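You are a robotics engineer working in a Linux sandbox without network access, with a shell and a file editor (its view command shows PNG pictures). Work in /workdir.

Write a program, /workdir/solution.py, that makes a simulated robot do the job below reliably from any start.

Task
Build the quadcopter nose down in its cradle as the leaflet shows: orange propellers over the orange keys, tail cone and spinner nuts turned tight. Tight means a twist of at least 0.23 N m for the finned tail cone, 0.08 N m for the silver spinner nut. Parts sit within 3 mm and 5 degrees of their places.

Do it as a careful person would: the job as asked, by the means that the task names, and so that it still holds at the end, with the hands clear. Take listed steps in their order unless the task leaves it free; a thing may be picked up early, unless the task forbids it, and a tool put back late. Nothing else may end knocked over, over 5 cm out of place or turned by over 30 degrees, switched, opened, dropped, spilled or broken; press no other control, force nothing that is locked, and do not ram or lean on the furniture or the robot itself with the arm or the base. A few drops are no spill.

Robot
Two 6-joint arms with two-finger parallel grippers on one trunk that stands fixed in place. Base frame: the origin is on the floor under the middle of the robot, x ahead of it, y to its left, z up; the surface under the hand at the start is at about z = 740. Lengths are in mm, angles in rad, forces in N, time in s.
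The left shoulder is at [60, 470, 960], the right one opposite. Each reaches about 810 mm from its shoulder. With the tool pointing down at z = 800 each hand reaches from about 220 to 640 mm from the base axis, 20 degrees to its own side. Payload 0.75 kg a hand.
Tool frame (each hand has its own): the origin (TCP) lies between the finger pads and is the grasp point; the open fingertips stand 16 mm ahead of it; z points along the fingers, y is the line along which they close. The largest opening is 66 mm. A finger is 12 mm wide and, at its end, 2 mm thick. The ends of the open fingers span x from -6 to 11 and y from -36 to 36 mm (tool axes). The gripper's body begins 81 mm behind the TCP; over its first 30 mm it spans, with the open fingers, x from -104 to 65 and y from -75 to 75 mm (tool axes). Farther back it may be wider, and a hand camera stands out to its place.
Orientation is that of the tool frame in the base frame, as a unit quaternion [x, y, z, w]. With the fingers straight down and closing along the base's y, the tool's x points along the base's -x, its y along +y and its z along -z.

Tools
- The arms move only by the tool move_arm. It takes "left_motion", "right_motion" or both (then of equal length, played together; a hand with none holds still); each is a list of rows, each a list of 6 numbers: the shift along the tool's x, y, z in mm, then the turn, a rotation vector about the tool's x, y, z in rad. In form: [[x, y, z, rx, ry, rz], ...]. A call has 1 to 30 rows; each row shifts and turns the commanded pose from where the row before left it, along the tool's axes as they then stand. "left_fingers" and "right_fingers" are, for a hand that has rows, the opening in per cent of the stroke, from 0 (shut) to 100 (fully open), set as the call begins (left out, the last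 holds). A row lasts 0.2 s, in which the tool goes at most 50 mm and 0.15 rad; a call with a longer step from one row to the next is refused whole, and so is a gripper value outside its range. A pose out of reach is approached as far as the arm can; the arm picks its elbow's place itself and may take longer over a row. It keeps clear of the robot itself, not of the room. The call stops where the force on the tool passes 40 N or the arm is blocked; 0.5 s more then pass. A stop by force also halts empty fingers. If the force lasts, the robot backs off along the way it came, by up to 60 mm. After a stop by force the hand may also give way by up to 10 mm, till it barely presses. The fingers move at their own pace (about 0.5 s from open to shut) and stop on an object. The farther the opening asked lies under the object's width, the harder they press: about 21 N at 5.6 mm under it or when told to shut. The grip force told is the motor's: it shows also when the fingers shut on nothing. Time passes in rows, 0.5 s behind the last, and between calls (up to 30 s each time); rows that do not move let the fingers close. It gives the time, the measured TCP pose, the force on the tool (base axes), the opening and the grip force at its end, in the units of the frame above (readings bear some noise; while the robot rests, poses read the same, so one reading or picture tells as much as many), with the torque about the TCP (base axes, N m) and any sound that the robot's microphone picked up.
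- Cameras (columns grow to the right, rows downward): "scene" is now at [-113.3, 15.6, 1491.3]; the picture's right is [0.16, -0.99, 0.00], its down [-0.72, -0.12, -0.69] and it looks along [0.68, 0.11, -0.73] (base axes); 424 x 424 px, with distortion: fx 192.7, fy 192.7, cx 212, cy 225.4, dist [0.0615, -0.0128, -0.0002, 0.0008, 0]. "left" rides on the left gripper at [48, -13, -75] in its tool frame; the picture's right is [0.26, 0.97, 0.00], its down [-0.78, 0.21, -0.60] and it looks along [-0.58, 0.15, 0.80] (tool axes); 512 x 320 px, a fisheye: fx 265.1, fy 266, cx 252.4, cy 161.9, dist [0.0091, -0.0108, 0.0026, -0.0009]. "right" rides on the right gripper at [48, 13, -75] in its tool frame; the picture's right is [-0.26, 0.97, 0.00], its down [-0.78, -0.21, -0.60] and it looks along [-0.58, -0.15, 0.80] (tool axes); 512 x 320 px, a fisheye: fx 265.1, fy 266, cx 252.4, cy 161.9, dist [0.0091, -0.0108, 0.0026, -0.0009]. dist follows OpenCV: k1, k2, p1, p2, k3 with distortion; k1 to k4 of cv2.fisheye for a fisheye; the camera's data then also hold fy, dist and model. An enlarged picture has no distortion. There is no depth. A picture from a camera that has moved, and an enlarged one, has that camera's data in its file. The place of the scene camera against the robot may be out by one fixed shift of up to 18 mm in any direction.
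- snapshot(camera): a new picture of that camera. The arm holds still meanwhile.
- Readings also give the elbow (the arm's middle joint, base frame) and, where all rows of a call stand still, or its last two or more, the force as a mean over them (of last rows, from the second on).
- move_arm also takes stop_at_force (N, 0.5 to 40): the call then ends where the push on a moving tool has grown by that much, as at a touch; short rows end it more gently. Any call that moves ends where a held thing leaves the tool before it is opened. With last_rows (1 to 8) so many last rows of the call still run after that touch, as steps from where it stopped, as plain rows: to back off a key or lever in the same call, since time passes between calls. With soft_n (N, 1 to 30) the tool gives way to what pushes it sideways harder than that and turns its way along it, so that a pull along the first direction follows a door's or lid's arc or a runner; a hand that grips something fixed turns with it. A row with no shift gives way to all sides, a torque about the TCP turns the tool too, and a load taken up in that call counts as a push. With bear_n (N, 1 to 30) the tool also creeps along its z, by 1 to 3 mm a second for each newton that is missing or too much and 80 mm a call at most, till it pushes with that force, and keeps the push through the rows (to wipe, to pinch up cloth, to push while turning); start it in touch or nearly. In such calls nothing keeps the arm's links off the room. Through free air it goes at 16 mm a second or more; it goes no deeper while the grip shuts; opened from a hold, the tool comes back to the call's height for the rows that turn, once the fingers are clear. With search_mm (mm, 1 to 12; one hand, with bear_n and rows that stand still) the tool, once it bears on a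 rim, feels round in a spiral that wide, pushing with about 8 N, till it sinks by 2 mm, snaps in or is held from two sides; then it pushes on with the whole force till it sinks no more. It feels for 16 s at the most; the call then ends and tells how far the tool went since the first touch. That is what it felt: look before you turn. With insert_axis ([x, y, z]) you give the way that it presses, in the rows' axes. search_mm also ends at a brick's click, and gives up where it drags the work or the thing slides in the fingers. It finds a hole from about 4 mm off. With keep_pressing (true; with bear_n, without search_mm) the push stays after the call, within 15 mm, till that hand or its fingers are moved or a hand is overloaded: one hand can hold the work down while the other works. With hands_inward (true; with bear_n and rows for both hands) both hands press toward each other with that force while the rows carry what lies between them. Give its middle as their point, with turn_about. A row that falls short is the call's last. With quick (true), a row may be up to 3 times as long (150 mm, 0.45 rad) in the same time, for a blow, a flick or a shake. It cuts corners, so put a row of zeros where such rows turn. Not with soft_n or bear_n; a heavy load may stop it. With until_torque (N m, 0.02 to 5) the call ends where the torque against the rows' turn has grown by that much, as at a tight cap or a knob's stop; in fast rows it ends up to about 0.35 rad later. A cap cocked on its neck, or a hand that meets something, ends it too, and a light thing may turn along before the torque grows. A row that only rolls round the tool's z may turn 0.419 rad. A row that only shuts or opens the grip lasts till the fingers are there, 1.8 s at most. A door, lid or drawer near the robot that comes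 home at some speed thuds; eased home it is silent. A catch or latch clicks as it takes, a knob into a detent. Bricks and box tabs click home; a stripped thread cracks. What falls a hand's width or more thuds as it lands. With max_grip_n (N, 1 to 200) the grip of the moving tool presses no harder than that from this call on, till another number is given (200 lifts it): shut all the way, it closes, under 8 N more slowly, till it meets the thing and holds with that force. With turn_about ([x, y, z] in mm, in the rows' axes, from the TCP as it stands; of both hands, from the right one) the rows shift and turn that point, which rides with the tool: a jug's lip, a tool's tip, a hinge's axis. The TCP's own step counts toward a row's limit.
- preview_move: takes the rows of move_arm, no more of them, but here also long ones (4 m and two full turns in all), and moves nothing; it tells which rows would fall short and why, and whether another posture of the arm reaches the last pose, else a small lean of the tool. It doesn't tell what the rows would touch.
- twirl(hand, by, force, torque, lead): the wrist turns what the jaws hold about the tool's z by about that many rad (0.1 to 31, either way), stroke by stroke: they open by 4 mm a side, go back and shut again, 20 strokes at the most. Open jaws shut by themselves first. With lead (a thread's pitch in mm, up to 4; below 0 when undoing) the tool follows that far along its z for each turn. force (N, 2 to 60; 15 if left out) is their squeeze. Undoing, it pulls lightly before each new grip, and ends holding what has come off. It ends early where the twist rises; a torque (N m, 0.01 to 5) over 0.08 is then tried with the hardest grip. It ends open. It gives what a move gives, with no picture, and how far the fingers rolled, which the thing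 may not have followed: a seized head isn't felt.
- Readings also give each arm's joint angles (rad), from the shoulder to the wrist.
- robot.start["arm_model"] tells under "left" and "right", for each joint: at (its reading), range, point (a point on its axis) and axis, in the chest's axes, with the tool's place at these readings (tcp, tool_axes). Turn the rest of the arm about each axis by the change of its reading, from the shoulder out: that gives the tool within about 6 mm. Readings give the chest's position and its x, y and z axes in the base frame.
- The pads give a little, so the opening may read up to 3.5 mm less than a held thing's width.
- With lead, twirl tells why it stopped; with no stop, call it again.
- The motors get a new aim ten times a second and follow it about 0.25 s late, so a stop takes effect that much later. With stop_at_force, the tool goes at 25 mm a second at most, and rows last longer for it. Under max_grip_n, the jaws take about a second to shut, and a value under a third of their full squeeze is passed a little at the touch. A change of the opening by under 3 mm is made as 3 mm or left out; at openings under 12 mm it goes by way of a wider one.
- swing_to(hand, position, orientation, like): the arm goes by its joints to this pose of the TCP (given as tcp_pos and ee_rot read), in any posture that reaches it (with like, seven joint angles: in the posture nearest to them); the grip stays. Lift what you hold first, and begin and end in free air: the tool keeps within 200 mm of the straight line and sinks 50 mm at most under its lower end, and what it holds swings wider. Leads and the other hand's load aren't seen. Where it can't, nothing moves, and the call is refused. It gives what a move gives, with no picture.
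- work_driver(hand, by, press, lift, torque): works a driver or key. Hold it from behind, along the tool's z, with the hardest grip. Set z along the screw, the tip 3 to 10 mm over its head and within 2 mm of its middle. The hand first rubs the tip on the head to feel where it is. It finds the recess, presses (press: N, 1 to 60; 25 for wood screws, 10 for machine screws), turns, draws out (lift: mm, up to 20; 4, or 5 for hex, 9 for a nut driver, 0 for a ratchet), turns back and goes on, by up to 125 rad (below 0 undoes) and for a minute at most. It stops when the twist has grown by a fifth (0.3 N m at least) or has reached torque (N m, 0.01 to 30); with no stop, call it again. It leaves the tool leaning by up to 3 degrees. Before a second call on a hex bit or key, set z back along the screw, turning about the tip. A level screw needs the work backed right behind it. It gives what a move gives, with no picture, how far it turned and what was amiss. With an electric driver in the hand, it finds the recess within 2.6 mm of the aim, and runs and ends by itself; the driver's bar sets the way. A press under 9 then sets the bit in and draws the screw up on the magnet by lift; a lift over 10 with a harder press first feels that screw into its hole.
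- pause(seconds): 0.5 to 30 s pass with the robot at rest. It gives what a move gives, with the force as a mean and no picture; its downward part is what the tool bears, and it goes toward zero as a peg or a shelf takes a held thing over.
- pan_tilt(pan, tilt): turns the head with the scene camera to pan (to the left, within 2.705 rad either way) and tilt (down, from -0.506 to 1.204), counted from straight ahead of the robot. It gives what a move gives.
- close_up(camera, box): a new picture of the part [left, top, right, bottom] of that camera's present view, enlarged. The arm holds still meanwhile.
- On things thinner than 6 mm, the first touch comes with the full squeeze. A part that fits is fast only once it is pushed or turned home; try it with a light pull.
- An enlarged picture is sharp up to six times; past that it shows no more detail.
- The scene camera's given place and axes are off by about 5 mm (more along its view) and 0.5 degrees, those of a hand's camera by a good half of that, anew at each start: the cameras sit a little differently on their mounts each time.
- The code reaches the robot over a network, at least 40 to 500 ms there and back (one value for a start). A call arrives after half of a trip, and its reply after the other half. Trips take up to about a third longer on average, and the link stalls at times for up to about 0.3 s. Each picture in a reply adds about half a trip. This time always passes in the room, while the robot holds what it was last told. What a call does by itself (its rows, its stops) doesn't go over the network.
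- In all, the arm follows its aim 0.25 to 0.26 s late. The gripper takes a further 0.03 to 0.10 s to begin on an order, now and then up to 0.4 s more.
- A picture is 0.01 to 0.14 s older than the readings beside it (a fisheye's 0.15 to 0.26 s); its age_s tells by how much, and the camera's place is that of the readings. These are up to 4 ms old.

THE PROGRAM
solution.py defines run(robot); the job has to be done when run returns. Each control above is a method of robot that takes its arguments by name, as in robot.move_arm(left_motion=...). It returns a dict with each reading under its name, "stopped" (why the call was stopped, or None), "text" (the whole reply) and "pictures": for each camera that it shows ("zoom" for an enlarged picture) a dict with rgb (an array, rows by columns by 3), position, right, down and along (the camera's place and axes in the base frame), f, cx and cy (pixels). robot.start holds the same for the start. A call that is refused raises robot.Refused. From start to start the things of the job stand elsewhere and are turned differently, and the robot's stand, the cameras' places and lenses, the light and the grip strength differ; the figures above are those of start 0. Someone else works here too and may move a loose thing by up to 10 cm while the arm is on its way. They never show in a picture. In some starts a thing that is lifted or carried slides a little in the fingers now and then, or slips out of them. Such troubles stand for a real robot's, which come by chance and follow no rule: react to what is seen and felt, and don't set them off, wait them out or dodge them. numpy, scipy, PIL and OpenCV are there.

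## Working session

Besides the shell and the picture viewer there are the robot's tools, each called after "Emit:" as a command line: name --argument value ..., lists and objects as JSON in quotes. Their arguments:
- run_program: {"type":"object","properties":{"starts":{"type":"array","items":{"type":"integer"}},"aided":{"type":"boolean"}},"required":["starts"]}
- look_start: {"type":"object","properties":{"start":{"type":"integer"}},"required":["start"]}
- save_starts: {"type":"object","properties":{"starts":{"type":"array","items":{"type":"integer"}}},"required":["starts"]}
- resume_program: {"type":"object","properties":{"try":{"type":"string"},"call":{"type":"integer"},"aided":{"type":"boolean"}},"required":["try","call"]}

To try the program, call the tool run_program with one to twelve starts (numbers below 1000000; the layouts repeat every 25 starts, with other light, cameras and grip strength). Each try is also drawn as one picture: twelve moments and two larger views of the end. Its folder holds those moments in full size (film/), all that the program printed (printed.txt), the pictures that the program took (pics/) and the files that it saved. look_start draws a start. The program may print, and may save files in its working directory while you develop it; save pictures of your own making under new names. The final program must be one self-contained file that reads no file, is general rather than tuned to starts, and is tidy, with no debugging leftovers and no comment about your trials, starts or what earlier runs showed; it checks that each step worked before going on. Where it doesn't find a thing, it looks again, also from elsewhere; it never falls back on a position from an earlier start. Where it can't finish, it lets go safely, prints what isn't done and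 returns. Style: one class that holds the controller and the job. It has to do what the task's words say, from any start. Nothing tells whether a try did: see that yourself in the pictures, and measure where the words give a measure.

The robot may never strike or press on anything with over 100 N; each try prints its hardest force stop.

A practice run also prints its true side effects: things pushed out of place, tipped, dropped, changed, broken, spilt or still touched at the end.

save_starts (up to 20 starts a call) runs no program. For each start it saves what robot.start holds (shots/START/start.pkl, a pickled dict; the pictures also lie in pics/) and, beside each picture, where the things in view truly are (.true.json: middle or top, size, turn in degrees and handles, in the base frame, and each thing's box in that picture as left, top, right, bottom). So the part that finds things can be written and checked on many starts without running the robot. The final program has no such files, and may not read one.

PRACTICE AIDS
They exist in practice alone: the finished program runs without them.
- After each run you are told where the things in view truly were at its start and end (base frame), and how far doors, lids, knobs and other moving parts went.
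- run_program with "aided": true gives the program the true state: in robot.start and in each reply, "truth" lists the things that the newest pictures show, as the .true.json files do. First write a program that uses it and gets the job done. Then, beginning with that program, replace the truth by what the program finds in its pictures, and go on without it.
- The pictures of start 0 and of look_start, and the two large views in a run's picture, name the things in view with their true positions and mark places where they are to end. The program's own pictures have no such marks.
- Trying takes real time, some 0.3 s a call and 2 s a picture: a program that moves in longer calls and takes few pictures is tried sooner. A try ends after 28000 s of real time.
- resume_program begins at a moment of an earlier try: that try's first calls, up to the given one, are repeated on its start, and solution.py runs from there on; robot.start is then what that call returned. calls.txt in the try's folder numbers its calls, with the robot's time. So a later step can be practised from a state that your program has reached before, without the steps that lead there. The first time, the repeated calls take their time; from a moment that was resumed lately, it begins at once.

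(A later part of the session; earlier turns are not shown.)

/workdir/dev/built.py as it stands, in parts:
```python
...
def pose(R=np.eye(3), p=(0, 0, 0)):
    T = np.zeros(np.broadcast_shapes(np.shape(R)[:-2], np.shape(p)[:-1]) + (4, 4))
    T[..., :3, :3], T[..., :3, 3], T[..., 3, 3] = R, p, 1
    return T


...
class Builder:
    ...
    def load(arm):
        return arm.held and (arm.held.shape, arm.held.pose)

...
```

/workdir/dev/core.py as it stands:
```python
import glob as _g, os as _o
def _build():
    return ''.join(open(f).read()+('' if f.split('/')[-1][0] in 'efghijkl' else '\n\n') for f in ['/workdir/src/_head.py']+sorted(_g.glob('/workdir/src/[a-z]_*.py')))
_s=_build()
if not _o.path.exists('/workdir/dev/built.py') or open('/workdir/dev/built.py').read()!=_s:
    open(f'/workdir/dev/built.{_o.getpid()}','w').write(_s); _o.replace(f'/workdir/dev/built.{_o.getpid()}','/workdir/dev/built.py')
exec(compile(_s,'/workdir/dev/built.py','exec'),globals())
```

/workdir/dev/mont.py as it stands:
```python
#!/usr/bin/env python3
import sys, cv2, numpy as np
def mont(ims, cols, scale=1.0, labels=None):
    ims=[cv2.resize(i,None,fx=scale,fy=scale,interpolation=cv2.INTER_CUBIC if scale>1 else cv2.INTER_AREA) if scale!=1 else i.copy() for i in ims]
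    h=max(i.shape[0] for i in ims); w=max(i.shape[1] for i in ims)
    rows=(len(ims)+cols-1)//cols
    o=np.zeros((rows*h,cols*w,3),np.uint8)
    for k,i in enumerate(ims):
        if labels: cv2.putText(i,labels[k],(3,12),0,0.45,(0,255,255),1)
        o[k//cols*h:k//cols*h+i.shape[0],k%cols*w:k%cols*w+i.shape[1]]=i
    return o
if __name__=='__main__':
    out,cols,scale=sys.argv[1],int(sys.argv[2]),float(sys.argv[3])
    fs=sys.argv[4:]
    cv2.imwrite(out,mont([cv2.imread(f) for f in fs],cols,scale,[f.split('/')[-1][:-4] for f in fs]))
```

```bash
cd /workdir; grep -h "CHECKPOINT" runs/045_start2/log.txt | tail -1; for s in 2 3 4 9 11 13 14 21; do echo == $s; grep -E "SETBACK|NO ROUTE" runs/045_start$s/log.txt | cut -c1-210 | head -14; done
```

```text
[2863s cpu191 c1782] CHECKPOINT s16 534 MB
== 2
[1259s cpu133 c991] SETBACK RuntimeError('the nut is not where it was') pick_for:2030 < fetch:2069 < fit:2221 < install:2506 < install:79 < advance:2584
[1574s cpu146 c1152] SETBACK RuntimeError('the motor is not seen under the nut') twist_nut:2400 < screw_nut:2417 < install:2507 < install:79 < advance:2584
[1669s cpu149 c1206] SETBACK RuntimeError('the left arm does not reach') swing:2284 < twist_nut:2403 < screw_nut:2417 < install:2507 < install:79 < advance:2584
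[1738s cpu153 c1253] SETBACK RuntimeError('the left arm does not reach') swing:2284 < twist_nut:2395 < screw_nut:2417 < install:2507 < install:79 < advance:2584
== 3
[1526s cpu165 c1112] SETBACK RuntimeError('the fingers missed the nut') twist_nut:2406 < screw_nut:2417 < install:2507 < install:79 < advance:2584
[1594s cpu168 c1155] SETBACK RuntimeError('the right arm does not reach') swing:2284 < twist_nut:2403 < screw_nut:2417 < install:2507 < install:79 < advance:2584
[1697s cpu171 c1219] SETBACK RuntimeError('the fingers missed the nut') twist_nut:2406 < screw_nut:2417 < install:2507 < install:79 < advance:2584
[1827s cpu175 c1299] SETBACK RuntimeError('the right arm does not reach') swing:2284 < twist_nut:2403 < screw_nut:2417 < install:2507 < install:79 < advance:2584
[1872s cpu178 c1327] SETBACK RuntimeError('the motor is not seen under the nut') twist_nut:2400 < screw_nut:2417 < install:2507 < install:79 < advance:2584
[1914s cpu180 c1353] SETBACK RuntimeError('the motor is not seen under the nut') twist_nut:2400 < screw_nut:2417 < install:2507 < install:79 < advance:2584
== 4
[1008s cpu106 c655]   NO ROUTE right [ 0.61  0.8   0.71  0.59  1.35 -1.16] strain 0.18129720695366314 room [25.    1.88]
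[2252s cpu152 c1425] SETBACK RuntimeError('the fingers missed the nut') grip:1925 < pick:1989 < pick_for:2049 < fetch:2069 < fit:2221 < install:2506 < install:79 < advance:2584
[2328s cpu162 c1470] SETBACK RuntimeError('the fingers missed the nut') grip:1925 < pick:1989 < pick_for:2049 < fetch:2069 < fit:2221 < install:2506 < install:79 < advance:2584
[2768s cpu184 c1685] SETBACK RuntimeError('the nut is not where it was') pick_for:2030 < fetch:2069 < fit:2221 < install:2506 < install:79 < advance:2584
== 9
[1412s cpu181 c1107]   NO ROUTE left [ 1.27  0.7   1.36 -0.44  0.54  0.67] strain 0.11971206651272558 room [23.65 20.57]
[1412s cpu181 c1107]   NO ROUTE left [ 1.29  1.05  0.71 -0.43  0.98 -0.02] strain 0.31545498495516533 room [23.65 25.  ]
[1412s cpu182 c1107]   NO ROUTE left [ 1.36  0.96  0.81 -0.53  1.05  0.39] strain 0.16001330367035488 room [23.65 23.87]
== 11
[2042s cpu155 c1249] SETBACK RuntimeError('the nut is not where it was') pick_for:2030 < fetch:2069 < fit:2221 < install:2506 < install:79 < advance:2584
[2418s cpu167 c1407] SETBACK RuntimeError('the nut is not where it was') pick_for:2030 < fetch:2069 < fit:2221 < install:2506 < install:79 < advance:2584
[2455s cpu174 c1423] SETBACK RuntimeError('the nut is not where it was') pick_for:2030 < fetch:2069 < fit:2221 < install:2506 < install:79 < advance:2584
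[2900s cpu194 c1623] SETBACK RuntimeError('the nut is not where it was') pick_for:2030 < fetch:2069 < fit:2221 < install:2506 < install:79 < advance:2584
[2939s cpu198 c1640] SETBACK RuntimeError('the nut is not where it was') grip:1913 < pick:1989 < pick_for:2049 < fetch:2069 < fit:2221 < install:2506 < install:79 < advance:2584
[2970s cpu202 c1658] SETBACK RuntimeError('the nut is not where it was') pick_for:2030 < fetch:2069 < fit:2221 < install:2506 < install:79 < advance:2584
[2993s cpu204 c1668] SETBACK RuntimeError('the nut is not where it was') pick_for:2030 < fetch:2069 < fit:2221 < install:2506 < install:79 < advance:2584
[3017s cpu207 c1678] SETBACK RuntimeError('the nut is not where it was') pick_for:2030 < fetch:2069 < fit:2221 < install:2506 < install:79 < advance:2584
[3046s cpu210 c1692] SETBACK RuntimeError('the nut is not where it was') pick_for:2030 < fetch:2069 < fit:2221 < install:2506 < install:79 < advance:2584
== 13
[642s cpu90 c446] SETBACK RuntimeError('the fingers missed the wing') grip:1925 < pick:1989 < pick_for:2049 < fetch:2069 < fit:2221 < install:2506 < install:79 < advance:2584
[1322s cpu139 c965] SETBACK RuntimeError('no way is found to hold the white propeller for its seat') fetch:2083 < fit:2221 < install:2506 < install:79 < advance:2584
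[1567s cpu147 c1138] SETBACK RuntimeError('no way is found to hold the white propeller for its seat') fetch:2083 < fit:2221 < install:2506 < install:79 < advance:2584
[1759s cpu155 c1307] SETBACK RuntimeError('no way is found to hold the white propeller for its seat') fetch:2083 < fit:2221 < install:2506 < install:79 < advance:2584
[1943s cpu164 c1478] SETBACK RuntimeError('no way is found to hold the white propeller for its seat') fetch:2083 < fit:2221 < install:2506 < install:79 < advance:2584
[2132s cpu173 c1652] SETBACK RuntimeError('no way is found to hold the white propeller for its seat') fetch:2083 < fit:2221 < install:2506 < install:79 < advance:2584
[2364s cpu181 c1829] SETBACK RuntimeError('no way is found to hold the white propeller for its seat') fetch:2083 < fit:2221 < install:2506 < install:79 < advance:2584
== 14
== 21
[517s cpu67 c348] SETBACK RuntimeError('the fuselage does not go in') enter:2193 < fit:2223 < install:2506 < install:79 < advance:2584
[788s cpu89 c593] SETBACK RuntimeError('the fuselage does not go in') enter:2193 < fit:2223 < install:2506 < install:79 < advance:2584
[1167s cpu114 c896] SETBACK RuntimeError('the fuselage does not go in') enter:2193 < fit:2223 < install:2506 < install:79 < advance:2584
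[1187s cpu114 c901] SETBACK RuntimeError('the fuselage has slipped out') check_grip:1944 < check_hold:1948 < recover:2546
[1357s cpu162 c1000] SETBACK RuntimeError('no fuselage is found') choose:2464 < install:2503 < install:79 < advance:2584
[1530s cpu214 c1100] SETBACK RuntimeError('no fuselage is found') choose:2464 < install:2503 < install:79 < advance:2584
```

```bash
cd /workdir; awk '/SEAT 0/{f=1} f' runs/045_start21/log.txt | grep -v "lower left" | cut -c1-170 | head -75
```

```text
[156s cpu41 c64] SEAT 0 fuselage [543.22  51.44 924.85]
[156s cpu42 c64] move_aside wing [459.53 403.68 756.95]
[164s cpu43 c66]   fit 28 left wing q0.71 n400 d0.5/-0.1 r0.5
[164s cpu43 c66] pick_for wing [4.81  inf] [4.65 4.8 ] [12.52   inf]
[169s cpu43 c68]   fit 29 left wing q0.81 n400 d1.0/0.3 r0.2
[171s cpu43 c70]   fit 30 left wing q0.81 n400 d0.1/0.1 r0.1
[179s cpu43 c75] grip wing width 39.5 40.3 [ 1.74  0.56  0.09 -0.67 -0.1  -0.15]
[181s cpu43 c77]   fit 31 left wing q0.81 n398 d0.5/0.7 r0.4
[192s cpu44 c80]   fit 32 left wing q0.80 n397 d0.3/0.3 r0.3
[201s cpu44 c86]   fit 33 left wing q0.84 n400 d1.3/-0.5 r5.4
[207s cpu45 c88]   fit 34 right fuselage q0.71 n400 d0.8/0.1 r0.2
[207s cpu46 c88] pick_for fuselage [ inf 0.28] [0.21 0.61] [ inf 3.67]
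[212s cpu46 c90]   fit 35 right fuselage q0.70 n400 d0.2/-0.5 r0.0
[215s cpu47 c92]   fit 36 right fuselage q0.70 n357 d0.3/-0.3 r0.1
[219s cpu47 c94] grip fuselage width 56 59.5 [-1.94 -0.6  -0.97 -0.2  -0.26  0.09]
[222s cpu47 c96]   fit 37 right fuselage q0.73 n379 d2.2/0.5 r0.8
[222s cpu47 c96] fetch right inf False
[222s cpu47 c96]   swap 1.5468287229558677 relay inf
[227s cpu48 c98]   fit 38 right fuselage q0.71 n379 d0.1/-0.2 r0.1
[236s cpu48 c101]   fit 39 left fuselage q0.61 n400 d1.6/1.1 r0.2
[247s cpu48 c104]   fit 40 left fuselage q0.85 n400 d0.4/-1.5 r0.5
[249s cpu48 c106]   fit 41 left fuselage q0.88 n400 d0.3/-0.4 r0.1
[255s cpu48 c109] grip fuselage width 56 54.7 [-0.26 -0.06  0.    0.15  0.07 -0.03]
[258s cpu49 c112]   fit 42 right fuselage q0.72 n394 d1.0/-0.1 r0.7
[258s cpu49 c113]   fit 43 left fuselage q0.82 n400 d1.0/0.2 r0.6
[258s cpu49 c113] fetch left 0.4066026561596947 False
[270s cpu49 c116]   fit 44 left fuselage q0.80 n400 d0.1/-0.0 r0.2
[270s cpu49 c117]   fit 45 left fuselage q0.81 n400 d0.1/0.0 r0.2
[270s cpu49 c118]   fit 46 right cradle q0.81 n400 d1.4/1.4 r0.1
[270s cpu49 c119]   fit 47 right fuselage q0.82 n400 d1.3/-0.2 r0.3
[270s cpu50 c120]   fit 48 scene cradle q0.87 n400 d0.2/-0.6 r0.1
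[270s cpu50 c121]   fit 49 scene fuselage q0.81 n337 d1.2/1.7 r0.2
[279s cpu50 c123]   fit 50 right fuselage q0.72 n385 d0.9/1.2 r0.1
[279s cpu50 c124]   fit 51 right cradle q0.79 n400 d0.4/0.2 r0.2
[279s cpu50 c124] lined fuselage [  0.32  -2.73 111.86] rot [-0.04  0.01 -0.22] [-5.1, 3.0, -1.7] 54.7
[285s cpu50 c126]   fit 52 left fuselage q0.80 n400 d0.1/-0.1 r0.1
[285s cpu50 c127]   fit 53 right fuselage q0.82 n400 d0.5/0.4 r0.1
[285s cpu50 c128]   fit 54 right cradle q0.75 n400 d0.2/0.3 r0.1
[285s cpu51 c129]   fit 55 scene fuselage q0.81 n258 d0.4/2.1 r0.1
[285s cpu51 c130]   fit 56 scene cradle q0.86 n400 d0.0/-1.0 r0.1
[290s cpu51 c131]    land fuselage [ 0.34 -0.18 30.68] rot [-0.27 -0.14 -0.2 ] [6.1, -2.1, -1.0] 54.7
[293s cpu51 c134]   fit 57 left fuselage q0.80 n400 d0.1/-1.5 r1.7
[293s cpu51 c135]   fit 58 right fuselage q0.85 n400 d0.1/0.4 r0.3
[293s cpu51 c136]   fit 59 right cradle q0.76 n400 d0.2/0.2 r0.1
[293s cpu51 c137]   fit 60 scene fuselage q0.85 n260 d0.2/0.7 r0.1
[293s cpu51 c138]   fit 61 scene cradle q0.86 n400 d0.0/-0.8 r0.1
[293s cpu51 c138] sunk fuselage [-0.14 -0.27 30.31] rot [-0.4  -0.87 -0.24] [5.6, -2.3, 2.9] 54.7
[299s cpu52 c140]   fit 62 left fuselage q0.80 n400 d0.2/1.5 r1.7
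[299s cpu52 c141]   fit 63 right fuselage q0.83 n400 d0.2/-0.3 r0.2
[299s cpu52 c142]   fit 64 right cradle q0.75 n400 d0.2/0.2 r0.1
[299s cpu52 c143]   fit 65 scene fuselage q0.81 n265 d0.6/-0.9 r0.2
[299s cpu52 c144]   fit 66 scene cradle q0.87 n400 d0.0/-0.8 r0.1
[305s cpu52 c146]   fit 67 left fuselage q0.80 n400 d0.1/0.0 r0.0
[305s cpu52 c147]   fit 68 right fuselage q0.82 n400 d0.3/0.3 r0.1
[305s cpu52 c148]   fit 69 right cradle q0.76 n400 d0.1/0.3 r0.1
[305s cpu52 c149]   fit 70 scene fuselage q0.81 n269 d0.2/0.1 r0.1
[305s cpu52 c150]   fit 71 scene cradle q0.86 n400 d0.0/-0.7 r0.1
[311s cpu52 c151]    land fuselage [-0.52 -0.2  32.46] rot [-0.06 -0.03  0.21] [0.6, -1.2, 0.5] 54.7
[314s cpu52 c153]    land fuselage [ 0.58  0.48 31.53] rot [ 0.5 -0.3  0.1] [-1.8, 0.6, -0.1] 54.7
[317s cpu52 c155]    land fuselage [ 0.47  0.14 30.84] rot [ 0.01 -0.08 -0.09] [7.7, -4.2, -1.1] 54.7
[319s cpu53 c158]   fit 72 left fuselage q0.76 n400 d0.2/-0.4 r0.4
[319s cpu53 c159]   fit 73 right fuselage q0.81 n400 d0.1/0.1 r0.6
[319s cpu53 c160]   fit 74 right cradle q0.76 n400 d0.2/0.2 r0.1
[319s cpu53 c161]   fit 75 scene fuselage q0.82 n258 d0.0/0.5 r0.2
[319s cpu53 c162]   fit 76 scene cradle q0.86 n400 d0.0/-0.8 r0.0
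[319s cpu53 c162] sunk fuselage [-1.01 -0.18 30.48] rot [-0.31  0.2  -0.13] [4.5, -2.1, 2.0] 54.7
[325s cpu53 c164]   fit 77 left fuselage q0.76 n400 d0.4/0.4 r0.4
[325s cpu53 c165]   fit 78 right fuselage q0.82 n400 d1.4/-0.8 r1.4
[325s cpu53 c166]   fit 79 right cradle q0.77 n400 d0.2/0.1 r0.1
[325s cpu54 c167]   fit 80 scene fuselage q0.82 n259 d0.5/-1.0 r0.1
[325s cpu54 c168]   fit 81 scene cradle q0.86 n400 d0.0/-0.5 r0.0
[331s cpu54 c170]   fit 82 left fuselage q0.81 n400 d0.4/-0.2 r0.1
[331s cpu54 c171]   fit 83 right fuselage q0.82 n400 d0.2/-0.1 r0.2
[331s cpu54 c172]   fit 84 right cradle q0.75 n400 d0.3/0.2 r0.1
[331s cpu54 c173]   fit 85 scene fuselage q0.81 n261 d0.1/0.4 r0.1
```

View /workdir/runs/045_start21/film.png

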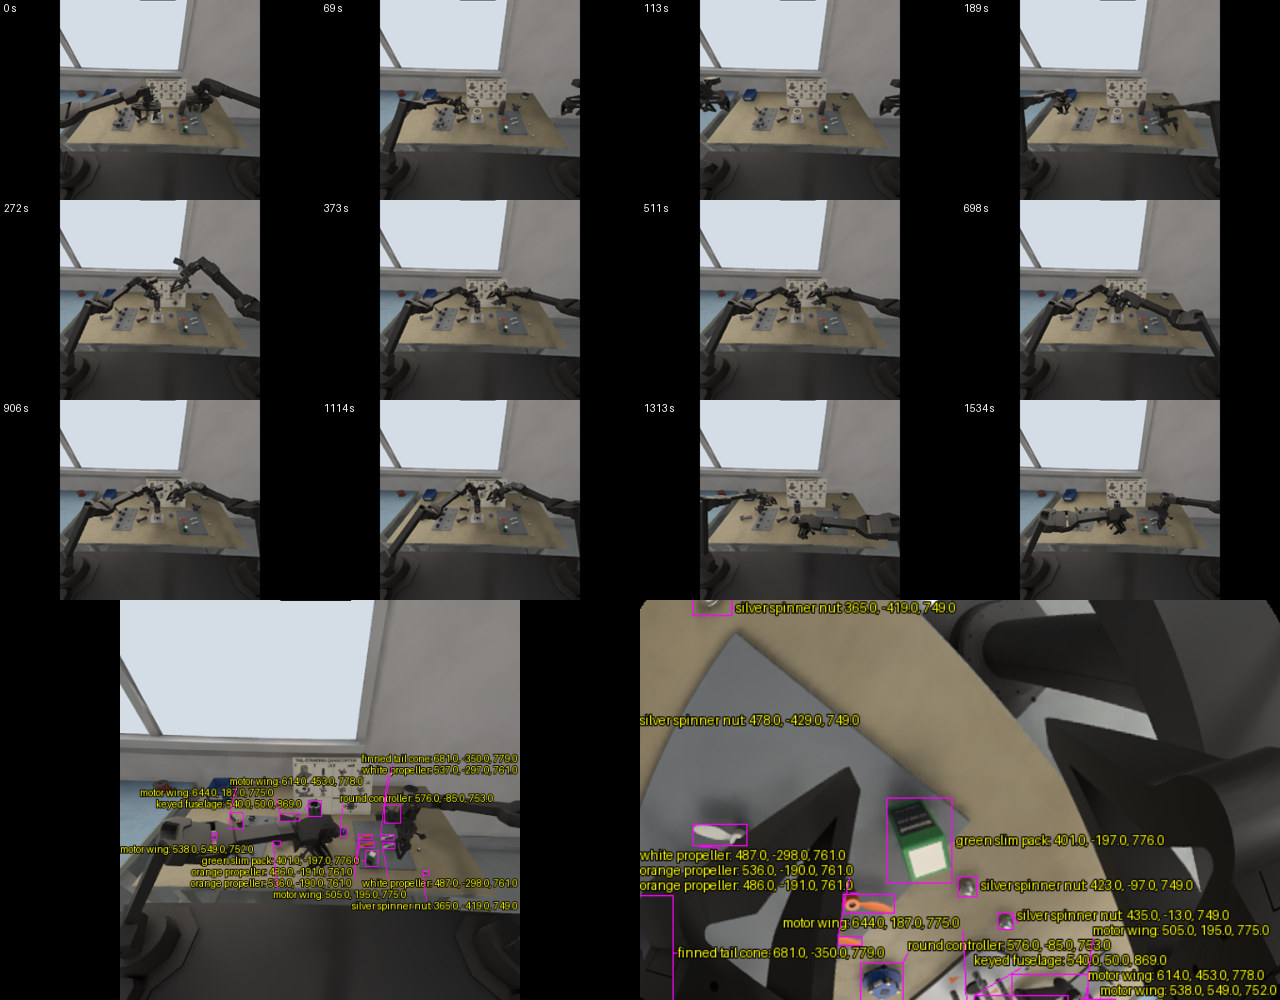

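```bash
cd /workdir; cat dev/fits.py; python3 - <<'EOF'
import sys; sys.path.insert(0,'dev')
from harness import *
for s in (21,13,14,2,3,4,9,11):
    import glob
    f=sorted(glob.glob(f'runs/045_start{s}/ck_*.pkl'))
    d=pickle.load(open(f'runs/045_start{s}/ck_'+('t1' if s==21 else 's1')+'.pkl','rb'))
    for t in d['things']:
        if t.kind in('cradle',): print(s,t.kind,t.pose[:3,3],np.degrees(np.arctan2(t.pose[1,0],t.pose[0,0])))
EOF
grep -n "def fuselage_model" -A32 src/c_parts.py; grep -n "def cradle_model" -A22 src/c_parts.py; head -30 runs/045_start21/log.txt | cut -c1-200
```

```text
import sys,glob,cv2
from mont import mont
d=glob.glob(f'/workdir/runs/{int(sys.argv[1].split(":")[0]):03d}_start{(sys.argv[1].split(":")+["*"])[1]}')[0]
ix=[]
for a in sys.argv[4:]:
    p=list(map(int,a.split('-'))); ix+=range(p[0],p[-1]+1)
cv2.imwrite('/workdir/v/a.png',mont([cv2.resize(cv2.imread(f'{d}/fits/{i}.jpg'),(512,512)) for i in ix],int(sys.argv[2]),float(sys.argv[3])))
21 cradle [543.34  51.17 740.29] 90.1559344062251
13 cradle [543.2   46.24 740.34] 89.44816456579636
14 cradle [484.06   0.45 739.9 ] 90.22640119930932
2 cradle [488.54 103.5  740.38] 90.41328943852635
3 cradle [487.63   1.98 740.79] 90.51426809666764
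4 cradle [491.    -1.27 740.02] 89.58069397001883
9 cradle [487.99 150.56 740.22] 89.72067613042601
11 cradle [491.35  97.03 740.17] 89.7357868554674
22:def fuselage_model(r0=28.01, r1=28.08, r2=27.65, r3=25.93, r4=22.37, r5=17.33, r6=6.4, key=33.13, key_thick=3.07,
23-                   key_top=-50.16, key_high=-62.02, key_low=-99.14, key_foot=-101.76, slot=3.37, slot_foot=-49.92,
24-                   bay=15.53, head=6.84, head_in=18.25, head_out=22.91, window=4.62, window_top=-11.57,
25-                   window_foot=-24.42, lens=6.51):
26-    """From the middle of the tail's face; the keys lie along x."""
27-    profile = [(r0, -9), (r1, -112), (r2, -126), (r3, -140), (r4, -153), (r5, -164), (r6, -172)]
28-    fin = [(26, key_thick, key_top), (key, key_thick, key_high), (key, key_thick, key_low), (26, key_thick, key_foot)]
29-    wall = np.sqrt(r0 ** 2 - slot ** 2)
30-    tee = [(wall, slot), (head_out, slot), (head_out, head), (head_in, head)]
31-    lines = [patch((wall, -slot, slot_foot), 2 * slot * Y, -slot_foot * Z, "black"),
32-             outline([(x, y, 0) for x, y in tee] + [(x, -y, 0) for x, y in tee[::-1]], Z, "black", closed=False),
33-             patch(turned((r0, -window, window_foot), np.pi / 4), turned(2 * window * Y, np.pi / 4),
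34-                   (window_top - window_foot) * Z, "black")]
35-    collar = np.vstack([circle(r0, 0, 48, -np.pi / 4)[:13], [(bay, -bay, 0), (bay, bay, 0)]])
36-    return ([solid(lathe(profile, 48), "dark")] + round_about([solid(np.vstack([collar, collar - 9 * Z]), "dark")], 4)
37-            + round_about([solid(mirrored(fin, 1), "orange")], 2),
38-            round_about(lines, 4) + [outline(circle(lens, -172, 16)[::-1], -Z)])
39-
40-
41-def wing_model(back=-86.6, head_out=-82.56, neck_out=-76.37, head=6.46, neck=3.04, foot=-50.41, bevel=4.7, inset=2.22,
42-               neck_foot=-49.67, neck_inset=1.35, root_top=-1.78, root_thick=5.8, root_foot=-47.55, tip_top=-1.92,
43-               tip_thick=3.9, tip_foot=-23.83, edge=0.25, fat1=0.8, fat2=1.0, fat3=0.73, fat4=0.29, pod0=13.83,
44-               pod1=13.33, pod2=10.63, pod3=6.72, pod_top=-1.7, pod_tip=-37.77, can=14.42, can_foot=-0.24,
45-               can_top=15.47, boss=5.56, boss_top=17.33, shaft=2.51, shaft_top=32.02):
46-    """From the motor's axis at the height of the root's top; x points away from the fuselage."""
47-    tee = np.vstack([box((back, head_out), head, (foot + bevel, 0)),
48-                     box((back + inset / 2, head_out - inset / 2), head - inset, (foot, foot))])
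49-    stem = np.vstack([box((head_out, neck_out), neck, (foot + bevel, 0)),
50-                      box((head_out, neck_out), neck - neck_inset, (neck_foot, neck_foot))])
51-    blade = [(x, thick * fat, top + chord * (bottom - top))
52-             for x, thick, top, bottom in ((neck_out, root_thick, root_top, root_foot), (-8, tip_thick, tip_top, tip_foot))
53-             for chord, fat in ((0, edge), (0.35, fat1), (0.68, fat2), (0.88, fat3), (0.975, fat4), (1, 0.1))]
54-    pod = [(pod0, pod_top), (pod1, pod_tip + 21), (pod2, pod_tip + 10), (pod3, pod_tip + 3), (2, pod_tip)]
8:def cradle_model(plate=64.61, thick=7.52, top=110.06, bottom=69.81, outer=37.11, inner=28.69, mouth=30.62,
9-                 throat=107.24, post_x=25.72, post_y=21.6, post=4.2, pad=15.93, pad_top=11.4, mark_in=41.79,
10-                 mark_out=56.17, mark=8.24, screw_at=57.1, screw=4.23):
11-    """The slots for the keys lie along x."""
12-    angles = np.linspace(0.111, np.pi - 0.111, 9)
13-    section = [(inner, 0, bottom), (outer, 0, bottom), (outer, 0, top), (mouth, 0, top), (inner, 0, throat)]
14-    ring = [solid(np.vstack([turned(section, a), turned(section, b)]), "cream") for a, b in zip(angles, angles[1:])]
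15-    posts = [solid(lathe([(post, thick), (post, bottom)], 16, (post_x, s * post_y, 0)), "steel") for s in (1, -1)]
16-    solids = [solid(box(plate, plate, (0, thick)), "steel"), solid(lathe([(pad, thick), (pad, pad_top)]), "black")]
17-    marks = [outline([(mark_in, -mark, thick), (mark_out, 0, thick), (mark_in, mark, thick)], Z, "orange")]
18-    screws = [outline(circle(screw, thick + 0.3, 16) + (screw_at, screw_at, 0), Z, "black")]
19-    return solids + round_about(ring + posts, 2), round_about(marks, 2) + round_about(screws, 4)
20-
21-
22-def fuselage_model(r0=28.01, r1=28.08, r2=27.65, r3=25.93, r4=22.37, r5=17.33, r6=6.4, key=33.13, key_thick=3.07,
23-                   key_top=-50.16, key_high=-62.02, key_low=-99.14, key_foot=-101.76, slot=3.37, slot_foot=-49.92,
24-                   bay=15.53, head=6.84, head_in=18.25, head_out=22.91, window=4.62, window_top=-11.57,
25-                   window_foot=-24.42, lens=6.51):
26-    """From the middle of the tail's face; the keys lie along x."""
27-    profile = [(r0, -9), (r1, -112), (r2, -126), (r3, -140), (r4, -153), (r5, -164), (r6, -172)]
28-    fin = [(26, key_thick, key_top), (key, key_thick, key_high), (key, key_thick, key_low), (26, key_thick, key_foot)]
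29-    wall = np.sqrt(r0 ** 2 - slot ** 2)
30-    tee = [(wall, slot), (head_out, slot), (head_out, head), (head_in, head)]
[9s cpu35 c16]   scan 1 leaf 0.80 crad 0.92 rack 0.82 tray 0.83 bin 0.84 spoo 0.87 fuse 0.62 pack 0.87 cont 0.81 cone 0.86 wing 0.86 wing 0.81 wing 0.81 wing 0.70 oran 0.98 oran 0.97 whit 0.98 whit 0.
[51s cpu35 c18]   fit 2 left cradle q0.78 n400 d23.6/-12.9 r4.7
[55s cpu36 c20]   fit 3 left cradle q0.79 n400 d2.7/-2.6 r0.3
[61s cpu36 c22]   fit 4 left cradle q0.82 n400 d0.9/1.3 r0.2
[70s cpu36 c25]   fit 5 left cradle q0.77 n400 d0.2/0.6 r0.1
[76s cpu36 c27]   fit 6 left cradle q0.86 n400 d0.3/0.1 r0.1
[85s cpu36 c30]   fit 7 right cradle q0.85 n400 d8.2/8.0 r2.7
[90s cpu37 c32]   fit 8 right cradle q0.79 n400 d3.1/0.1 r0.5
[96s cpu37 c34]   fit 9 right cradle q0.82 n400 d1.2/2.9 r0.3
[103s cpu37 c36]   fit 10 right cradle q0.84 n400 d3.2/-1.4 r0.6
[107s cpu37 c38]   fit 11 right cradle q0.79 n400 d0.2/0.3 r0.1
[116s cpu37 c41]   fit 12 left wing q0.83 n400 d2.7/-4.5 r0.3
[119s cpu38 c43]   fit 13 left wing q0.73 n400 d3.3/-3.9 r0.8
[123s cpu38 c45]   fit 14 left wing q0.82 n400 d0.2/-0.5 r0.8
[126s cpu38 c47]   fit 15 left wing q0.82 n400 d0.9/-1.2 r0.5
[136s cpu38 c50]   fit 16 right nut q0.76 n114 d2.2/-1.7 r4.9
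[136s cpu38 c51]   fit 17 right nut q0.80 n109 d1.8/-0.4 r3.8
[136s cpu39 c52]   fit 18 right controller q0.87 n95 d0.7/-0.3 r1.0
[136s cpu39 c53]   fit 19 right orange propeller q0.88 n102 d5.3/-7.9 r0.7
[142s cpu39 c55]   fit 20 right fuselage q0.74 n400 d3.9/-4.1 r0.2
[142s cpu39 c56]   fit 21 right orange propeller q0.95 n101 d4.3/-9.4 r0.3
[142s cpu39 c57]   fit 22 right white propeller q0.94 n218 d5.2/-8.2 r0.5
[142s cpu40 c58]   fit 23 right cone q0.78 n313 d1.1/-1.1 r0.2
[149s cpu40 c60]   fit 24 right pack q0.79 n400 d0.6/-4.2 r0.6
[149s cpu40 c60] label True
[149s cpu40 c61]   fit 25 right white propeller q0.90 n213 d4.9/-23.8 r1.2
[156s cpu40 c63]   fit 26 right nut q0.75 n111 d2.0/-0.1 r4.1
[156s cpu41 c64]   fit 27 right nut q0.79 n94 d1.3/-0.3 r5.3
[156s cpu41 c64] SEAT 0 fuselage [543.22  51.44 924.85]
[156s cpu42 c64] move_aside wing [459.53 403.68 756.95]
```

```bash
cd /workdir; export OPENBLAS_NUM_THREADS=1; (cd dev; python3 fits.py 45:21 3 0.7 20 34 35 39 40 50); cat src/d_vision.py | sed -n 1,215p
```

```text
# ---------------------------------------------------------------- fitting shapes to the edges in a picture

BINS = 8


def told_pose(data):
    """The camera's pose as the picture's data give it."""
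    U, _, V = np.linalg.svd(np.c_[data["right"], data["down"], data["along"]])
    return pose(U @ V, data["position"])


def lens_pixels(lens, points):
    """Where points in the camera's axes show in its plain picture."""
    r = np.maximum(np.hypot(points[:, 0], points[:, 1]), 1e-6)
    angle = np.arctan2(r, points[:, 2])
    if len(lens["dist"]) == 5:
        angle = np.tan(np.minimum(angle, 1.0))
    bent = angle * (1 + lens["dist"][0] * angle ** 2 + lens["dist"][1] * angle ** 4)
    return (lens["cx"], lens["cy"]) + lens["f"] * points[:, :2] * (bent / r)[:, None]


def make_picture(data):
    """An enlarged (hence pinhole) picture, in tones that make the grain about even."""
    tone = np.sqrt(data["rgb"].astype(np.float32) + 4)
    grey = tone.mean(2)
    tone = np.dstack([grey, 0.6 * (tone[..., 0] - tone[..., 2]), 0.9 * (tone[..., 1] - grey)])
    smooth = cv2.GaussianBlur(tone, (0, 0), 1.0)
    grain = np.median(np.linalg.norm(smooth[::3, 2::3][:, :100] - smooth[::3, :-2:3][:, :100], axis=2)) / 2
    return SimpleNamespace(rgb=data["rgb"], tone=tone, smooth=smooth, grain=max(grain, 0.012), f=data["f"],
                           centre=np.array([data["cx"], data["cy"]]) - 0.5, size=np.array(grey.shape[::-1]),
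                           told=told_pose(data), maps={}, covered=None)


def project(picture, points):
    """Pixels of points given in the camera's axes."""
    return picture.centre + picture.f * points[..., :2] / np.maximum(points[..., 2:], 1e-3)


def ridges(picture):
    """The strength of the picture's thin edges, and their directions in steps of a half turn / BINS."""
    if "ridges" not in picture.maps:
        xx = yy = xy = 0
        for channel in cv2.split(picture.smooth):
            gx, gy = (cv2.Sobel(channel, cv2.CV_32F, k, 1 - k, scale=1 / 8) for k in (1, 0))
            xx, yy, xy = xx + gx * gx, yy + gy * gy, xy + gx * gy
        power, angle = cv2.cartToPolar(cv2.blur(xx - yy, (3, 3)), cv2.blur(2 * xy, (3, 3)))
        rows, cols = np.indices(power.shape, dtype=np.float32, sparse=True)
        dx, dy = cv2.polarToCart(None, angle / 2)
        strength = power / (power + np.float32(3.5 * picture.grain) ** 2)
        for sign in (1, -1):
            strength *= power >= cv2.remap(power, cols + sign * dx, rows + sign * dy, cv2.INTER_LINEAR)
        picture.maps["ridges"] = strength, angle * (BINS / 2 / np.pi)
    return picture.maps["ridges"]


def edge_maps(picture, level):
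    """For each of BINS directions, how near each pixel is to an edge of that direction; it reaches 2 ** level px."""
    if level not in picture.maps:
        cell, (strength, turns), maps = 2 ** max(level - 1, 0), ridges(picture), []
        i = np.flatnonzero(strength > 0.02)
        strengths, turns, ridge = 127 * strength.flat[i], turns.flat[i], np.zeros(strength.shape, np.uint8)
        for k in range(BINS):
            ridge.flat[i] = strengths * np.clip(1.6 - 1.3 * np.abs(wrap(turns - k, BINS)), 0, 1)
            pooled = cv2.dilate(ridge, np.ones((cell, cell), np.uint8), anchor=(0, 0))[::cell, ::cell]
            maps.append(cv2.GaussianBlur(cv2.dilate(pooled, np.ones((3, 3), np.uint8)), (0, 0), 1.0 if level else 0.7))
        maps = np.array(maps, np.int8)
        maps -= (cv2.blur(maps.mean(0, np.float32), (9, 9)) * 0.7).astype(np.int8)
        picture.maps[level] = (np.pad(maps, ((0, 0), (1, 1), (1, 1))), cell)
    return picture.maps[level]


def edge_score(picture, level, pixels, bins):
    """The mean match of edge samples at these pixels (..., samples, 2) with the picture's edges."""
    maps, cell = edge_maps(picture, level)
    u = np.clip((pixels[..., 0] + 0.5) / cell + 1, 0, maps.shape[2] - 1).astype(np.int32)
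    v = np.clip((pixels[..., 1] + 0.5) / cell + 1, 0, maps.shape[1] - 1).astype(np.int32)
    return maps.take((bins * maps.shape[1] + v) * maps.shape[2] + u).mean(-1, np.float32) / 127


def visible_edges(picture, shape, T, others=(), count=400, border=3):
    """Up to `count` samples of the edges that show when the shape stands at T in the camera's axes.

    `others` are the (shape, pose, margin) of what may stand in front of it."""
    R, eye = T[:3, :3], inv(T)[:3, 3]
    rays = eye - shape.points
    f1, f2 = (rays * shape.n1).sum(1), (rays * shape.n2).sum(1)
    rim = f1 * f2 < 0
    i = np.flatnonzero(rim | shape.sharp & (np.minimum(f1, f2) > 0.12 * np.linalg.norm(eye - shape.middle)))
    points = apply(T, shape.points[i])
    pixels = project(picture, points)
    inside = (points[:, 2] > 15) & (pixels > border).all(1) & (pixels < picture.size - 1 - border).all(1)
    if picture.covered is not None and border > 0:
        inside[inside] = picture.covered[tuple(pixels[inside].astype(int).T[::-1])]
    i, points, pixels = i[inside], points[inside], pixels[inside]
    along = project(picture, points + shape.tangents[i] @ R.T * 0.1) - pixels
    run = np.cumsum(np.linalg.norm(along, axis=1) * 10 * shape.lengths[i])
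    if len(i):
        pick = np.unique(np.floor(run / max(3.0, run[-1] / (1.6 * count))), return_index=True)[1]
        i, points, pixels, along = i[pick], points[pick], pixels[pick], along[pick]
    seen = ~hidden(shape.points[i] + 0.5 * unit(rays[i]), eye, shape, -0.03)
    for other, U, margin in others:
        V = inv(U)
        seen[seen] = ~hidden(apply(V, points[seen] - (2 * margin + 0.5) * unit(points[seen])), V[:3, 3], other, margin)
    j = np.flatnonzero(seen)
    if len(j) > count:
        j = j[np.linspace(0, len(j) - 1, count).astype(int)]
    i, points, pixels = i[j], points[j], pixels[j]
    normals = unit(along[j])[:, ::-1] * (1, -1)
    outward = project(picture, points + np.where((f1[i] < 0)[:, None], shape.n1[i], shape.n2[i]) @ R.T * 0.1) - pixels
    normals *= np.where(rim[i] & ((outward * normals).sum(1) < 0), -1, 1)[:, None]
    bins = np.round(np.arctan2(normals[:, 1], normals[:, 0]) * BINS / np.pi).astype(int) % BINS
    return SimpleNamespace(index=i, points=shape.points[i], pixels=pixels, normals=normals, bins=bins, rim=rim[i])


def pixel_slopes(picture, T, points):
    """How the pixels of the shape's points follow a small step of its pose T: (points, 2, 6)."""
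    c = apply(T, points)
    A = (T[:2, :3] - (c[:, :2] / c[:, 2:])[:, :, None] * T[2, :3]) * (picture.f / c[:, 2])[:, None, None]
    return np.concatenate([A, np.cross(points[:, None], A)], axis=2)


def edge_peaks(picture, edges, reach):
    """The edges that the picture has across each sample, within `reach` px: their offsets and strengths."""
    s = np.arange(-reach - 2, reach + 2.1, 0.5, dtype=np.float32)
    across = edges.pixels[:, None] + s[:, None] * edges.normals[:, None]
    along = edges.normals[:, None, ::-1] * (1, -1)
    profile = sum(cv2.remap(picture.tone, (across + k * along).astype(np.float32), None, cv2.INTER_LINEAR,
                            borderMode=cv2.BORDER_REPLICATE) for k in (-2.4, -1.2, 0, 1.2, 2.4)) / 5
    kernel = np.array([[-1, -3, -4, -3, 0, 3, 4, 3, 1]], np.float32) / 24
    slope = np.linalg.norm(cv2.filter2D(profile, -1, kernel, borderType=cv2.BORDER_REPLICATE), axis=2)
    a, b, c = slope[:, 3:-5], slope[:, 4:-4], slope[:, 5:-3]
    offsets = s[4:-4] + 0.25 * (a - c) / np.minimum(a + c - 2 * b, -1e-9)
    power = np.maximum(b - picture.grain, 0) ** 2
    rival = cv2.dilate(b, np.ones((1, 13), np.uint8))
    return offsets, ((b > a) & (b >= c)) * power / (power + (2.5 * picture.grain) ** 2) * (b / (rival + 1e-9)) ** 0.5


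def match_peaks(offsets, strengths, expected, width):
    """For each sample, the offset of the edge that best fits the expected one, and how well (0 to 1)."""
    fit = strengths * np.exp(-0.5 * np.minimum(((offsets - expected[:, None]) / width) ** 2, 50))
    best = fit.argmax(1)
    rows = np.arange(len(best))
    return np.where(fit[rows, best] > 1e-6, offsets[rows, best], expected), fit[rows, best]


def search_pose(picture, shape, T, cov, others, rng, draws=1500):
    """The best pose by drawing many from the prior and then ever nearer to the best of them."""
    edges = visible_edges(picture, shape, T, others, count=130, border=-20)
    if len(edges.index) < 12:
        return T
    root = np.linalg.cholesky(cov + 1e-12 * np.eye(6))
    slopes = pixel_slopes(picture, T, edges.points) @ root
    across = np.einsum("ni,nij->nj", edges.normals, slopes)
    power, axes = np.linalg.eigh(across.T @ across / len(across))
    power = np.sqrt(power.clip(1e-9))
    if power[-1] < 1.0:
        return T
    flat = (slopes @ axes).reshape(-1, 6).T.astype(np.float32)
    level = int(np.clip(np.round(np.log2(power[-1] / 2)), 0, 4))
    u = rng.normal(size=(2 * draws, 6)) * np.where(power > 0.7 * 2 ** level, 1.3, 0.5)
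    u[0] = 0
    for level in [*range(level, 0, -1), 1, 0, 0]:
        pixels = edges.pixels.astype(np.float32) + (u.astype(np.float32) @ flat).reshape(len(u), -1, 2)
        score = edge_score(picture, level, pixels, edges.bins) - 0.004 * (u ** 2).sum(1)
        best = u[np.argsort(-score)[:draws // 40]]
        u = np.repeat(best, 40, axis=0)
        u += rng.normal(size=u.shape) * np.minimum(0.45 * 2 ** level / power, 0.5) * rng.uniform(0.2, 1.2, (len(u), 1))
        u[::40] = best
    return T @ step(root @ axes @ best[0])


def fit_pose(picture, shape, prior, cov, others=(), start=None):
    """Fits the shape's pose in the camera's axes to the picture, from a prior pose and its covariance.

    Gives the pose, the picture's own information about it (matrix and vector), and the share of the edges that
    were found; or None where too little of the shape shows."""
    T = prior if start is None else start
    stiffness = np.linalg.inv(cov + 1e-12 * np.eye(6))
    for widths in ((3.0, 2.5, 2.0, 1.5), (1.5, 1.2, 1.0), (1.0, 0.9, 0.9)):
        edges = visible_edges(picture, shape, T, others)
        if len(edges.index) < 12:
            return None
        J = np.einsum("ni,nij->nj", edges.normals, pixel_slopes(picture, T, edges.points))
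        offsets, strengths = edge_peaks(picture, edges, int(2.5 * widths[0]) + 1)
        pull = stiffness @ gap(T, prior)
        v = np.zeros(6)
        for width in widths:
            found, fit = match_peaks(offsets, strengths, J @ v, width)
            weight = fit / width ** 2 * 0.5
            H, g = J.T @ (J * weight[:, None]), J.T @ (weight * found)
            v = np.linalg.solve(H + stiffness, g + pull)
        T = T @ step(v)
    fit = match_peaks(offsets, strengths, J @ v, 1.2)[1]
    return SimpleNamespace(pose=T, information=H, pull=g - H @ v, quality=fit.mean(), count=len(fit), edges=edges,
                           fits=fit)


def best_fit(picture, shape, prior, cov, others, rng):
    """Searches and fits the pose, more often where the match is poor."""
    best = None
    for attempt in range(3):
        T = search_pose(picture, shape, prior, cov, others, rng)
        fit = fit_pose(picture, shape, prior, cov, others, search_pose(picture, shape, T, cov / 9, others, rng, 600))
        if fit and best and stride(gap(fit.pose, best.pose)) < 1.5:
            return best
        if fit and (best is None or fit.quality > best.quality):
            best = fit
        if best and best.quality > 0.75:
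            break
    return best


def fit_noise(picture, shape, T):
    """The covariance of a fit's errors that no number of edge samples takes away; it is widest along the ray."""
    ray = shape.middle - inv(T)[:3, 3]
```

View /workdir/v/a.png

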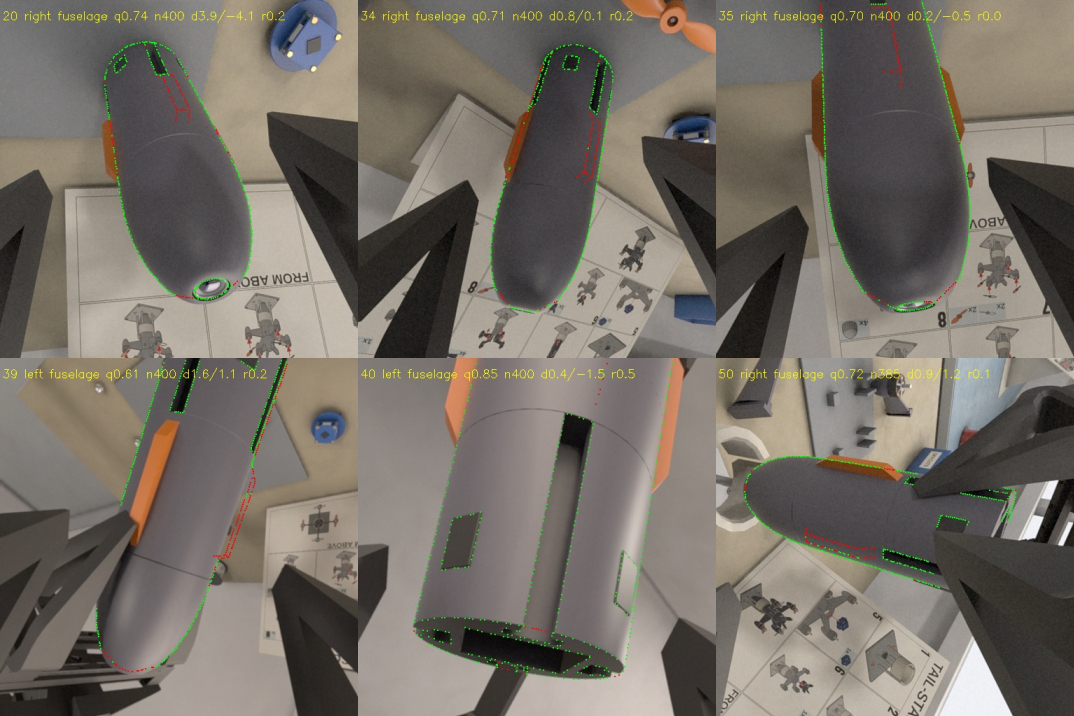

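```bash
cd /workdir; sed -n 215,330p src/d_vision.py; grep -n "upright" src/*.py | cut -c1-150
```

```text
    ray = shape.middle - inv(T)[:3, 3]
    distance = np.linalg.norm(ray)
    blur = 0.1 + 0.15 * distance / picture.f
    cov = spread(blur, np.degrees(blur / shape.radius))
    cov[:3, :3] += np.outer(ray, ray) * (blur / shape.radius) ** 2
    A = adjoint(pose(p=shape.middle))
    return A @ cov @ A.T


def label_test(picture, T, others):
    """Whether the pack at T in the camera's axes has its white label where it should; None if no end of it shows."""
    eye, top = inv(T)[:3, 3], KINDS["pack"].top[2]
    z = top * (eye[2] > top / 2)
    shades = []
    for points in (np.vstack([circle(r, z, 12) for r in (3, 6, 9)]), mirrored([(13, 0, z), (0, 13, z)], 0, 1)):
        points = apply(T, points)
        for shape, U, margin in others:
            points = points[~hidden(apply(inv(U), points), inv(U)[:3, 3], shape, margin)]
        pixels = project(picture, points).round().astype(int)
        shades.append(picture.rgb[tuple(pixels[((pixels >= 0) & (pixels < picture.size)).all(1)].T[::-1])] + 2.0)
    middle, rim = shades
    if len(middle) < 15 or len(rim) < 4 or (eye[2] - z) * (1 if z else -1) < 0.25 * np.linalg.norm(eye - z * Z):
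        return None
    white = (middle.min(1) > 0.7 * middle.max(1)) & (middle.min(1) > 1.25 * np.median(rim.min(1)))
    return (white.mean() > 0.7) == (z > 0)


# ---------------------------------------------------------------- finding things on the table

def top_view(tiles, C, low, high, zoom):
    """Joins enlarged pictures of the camera at C into one that looks straight down from there on a part of the table,
    with `zoom` pixels to the millimetre."""
    def lens(f, centre):
        return np.array([[f, 0, centre[0]], [0, f, centre[1]], [0, 0, 1]])

    cy, cx, f = zoom * (np.r_[high, TABLE] - C[:3, 3]) * (1, 1, -1)
    view = dict(f=f, cx=cx, cy=cy, position=C[:3, 3], right=-Y, down=-X, along=-Z)
    size, total, weights = tuple((zoom * np.subtract(high, low))[::-1].astype(int)), 0, 0
    for picture in tiles:
        H = (lens(f, (cx - 0.5, cy - 0.5)) @ told_pose(view)[:3, :3].T @ C[:3, :3]
             @ np.linalg.inv(lens(picture.f, picture.centre)))
        ramp = np.minimum.outer(*(np.minimum(np.arange(n), np.arange(n)[::-1]) for n in picture.size[::-1])).clip(0, 12)
        weight = cv2.warpPerspective(ramp.astype(np.float32), H, size)[..., None] ** 2 + 1e-4
        total = total + weight * cv2.warpPerspective(picture.rgb, H, size, flags=cv2.INTER_CUBIC, borderMode=cv2.BORDER_REPLICATE)
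        weights = weights + weight
    picture = make_picture(dict(view, rgb=total / weights))
    picture.covered, picture.known, picture.zoom = weights[..., 0] > 1, np.zeros(size[::-1], bool), zoom
    picture.grain = max(picture.grain, np.median([tile.grain for tile in tiles]))
    picture.tints = tints(picture)
    return picture


def sweep(picture, shape, rest, turns, spots, level, swivel):
    """For each of the spots on the table, the best match of the resting shape with a top view, and its pose there.

    Its x may point away from the base's x by `swivel` at most."""
    height, to_camera = picture.told[2, 3] - TABLE, inv(picture.told)
    spots = apply(to_camera, spots) @ (1, 1j, 0)
    rings, scores, poses = np.round(np.arctan(np.abs(spots) / height) / 0.16), np.zeros(len(spots)), np.zeros((len(spots), 4, 4))
    headings = np.linspace(0, 2 * np.pi / turns, int(np.ceil(min(0.7 * picture.zoom * shape.radius * 2 * np.pi / turns / 2 ** level, 90))), False)
    for ring, heading in itertools.product(np.unique(rings), headings):
        i = np.flatnonzero(rings == ring)
        i = i[np.abs(wrap(heading - np.angle(spots[i]) - np.pi / 2)) <= swivel]
        if len(i):
            distance, outward = np.abs(spots[i]), np.angle(spots[i])
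            T = pose(rx(np.pi) @ rz(heading), (distance.mean(), 0, height)) @ rest
            edges, farther = visible_edges(picture, shape, T, count=48, border=-1e4), distance - distance.mean()
            pixels = ((edges.pixels - picture.centre) @ (1, 1j) + farther[:, None] * picture.f / apply(T, edges.points)[:, 2])
            pixels = (pixels * np.exp(1j * outward)[:, None] + picture.centre @ (1, 1j)).astype(np.complex64)
            bins = np.round((outward[:, None] + np.angle(edges.normals @ (1, 1j))) * BINS / np.pi).astype(np.int32) % BINS
            score = edge_score(picture, level, pixels[..., None].view(np.float32), bins)
            j = score > scores[i]
            scores[i[j]], poses[i[j]] = score[j], picture.told @ pose(rz(outward[j])) @ pose(p=np.outer(farther[j], X)) @ T
    return scores, poses


def silhouette(picture, shape, T, thinnest=0):
    """Which pixels the shape's solids, but for thin plates, cover when it stands at T in the camera's axes."""
    mask = np.zeros(picture.size[::-1], np.uint8)
    for hull in shape.hulls:
        points = apply(T, hull.points)
        if points[:, 2].min() > 10 and hull.high[2] - hull.low[2] > thinnest:
            cv2.fillConvexPoly(mask, cv2.convexHull(project(picture, points).round().astype(np.int32)), 1)
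    return mask


def grown(mask, by):
    return cv2.dilate(mask, np.ones((2 * by + 1,) * 2, np.uint8)) > 0


def explain(picture, shape, T):
    """Wipes the edges of a known thing from those that are searched."""
    mask = silhouette(picture, shape, T, 8)
    columns, rows = visible_edges(picture, shape, T, count=5000).pixels.round().astype(int).T
    mask[rows, columns] = 1
    picture.known |= grown(mask, round(2.4 * picture.zoom))
    ridges(picture)[0][picture.known] = 0
    picture.maps = {"ridges": ridges(picture)}


def tints(picture):
    """Which pixels of a top view have each tint."""
    logs = np.log(cv2.blur(picture.rgb.clip(0).astype(np.float32), (2, 2)) + 6)
    grey = logs.mean(2)
    light, warm, green = grey - np.median(grey[picture.covered]), logs[..., 0] - logs[..., 2], logs[..., 1] - grey
    glint = grey - cv2.medianBlur((40 * grey).astype(np.uint8), 30 * picture.zoom + 1) / 40
    masks = {"green": green > 0.12, "blue": warm < -0.45, "orange": warm > 0.65, "white": (light > 0.2) & (warm < 0.3),
             "dark": (light < -0.1) & (np.abs(warm + 0.07) < 0.2), "grey": np.abs(warm + 0.05) < 0.15,
             "pale": light > -0.6, "shiny": (glint > 0.22) & (np.abs(warm) < 0.25)}
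    return {tint: mask & picture.covered for tint, mask in masks.items()}
src/e_estimate.py:50:                                         sure=False, upright=kind != "pack", moves=0))
src/f_see.py:88:            thing.upright = right
src/f_see.py:161:            if (fit and fit.surprise < 14 and fit.quality > 0.6 and thing.upright
src/j_build.py:55:        if not thing.upright:
```

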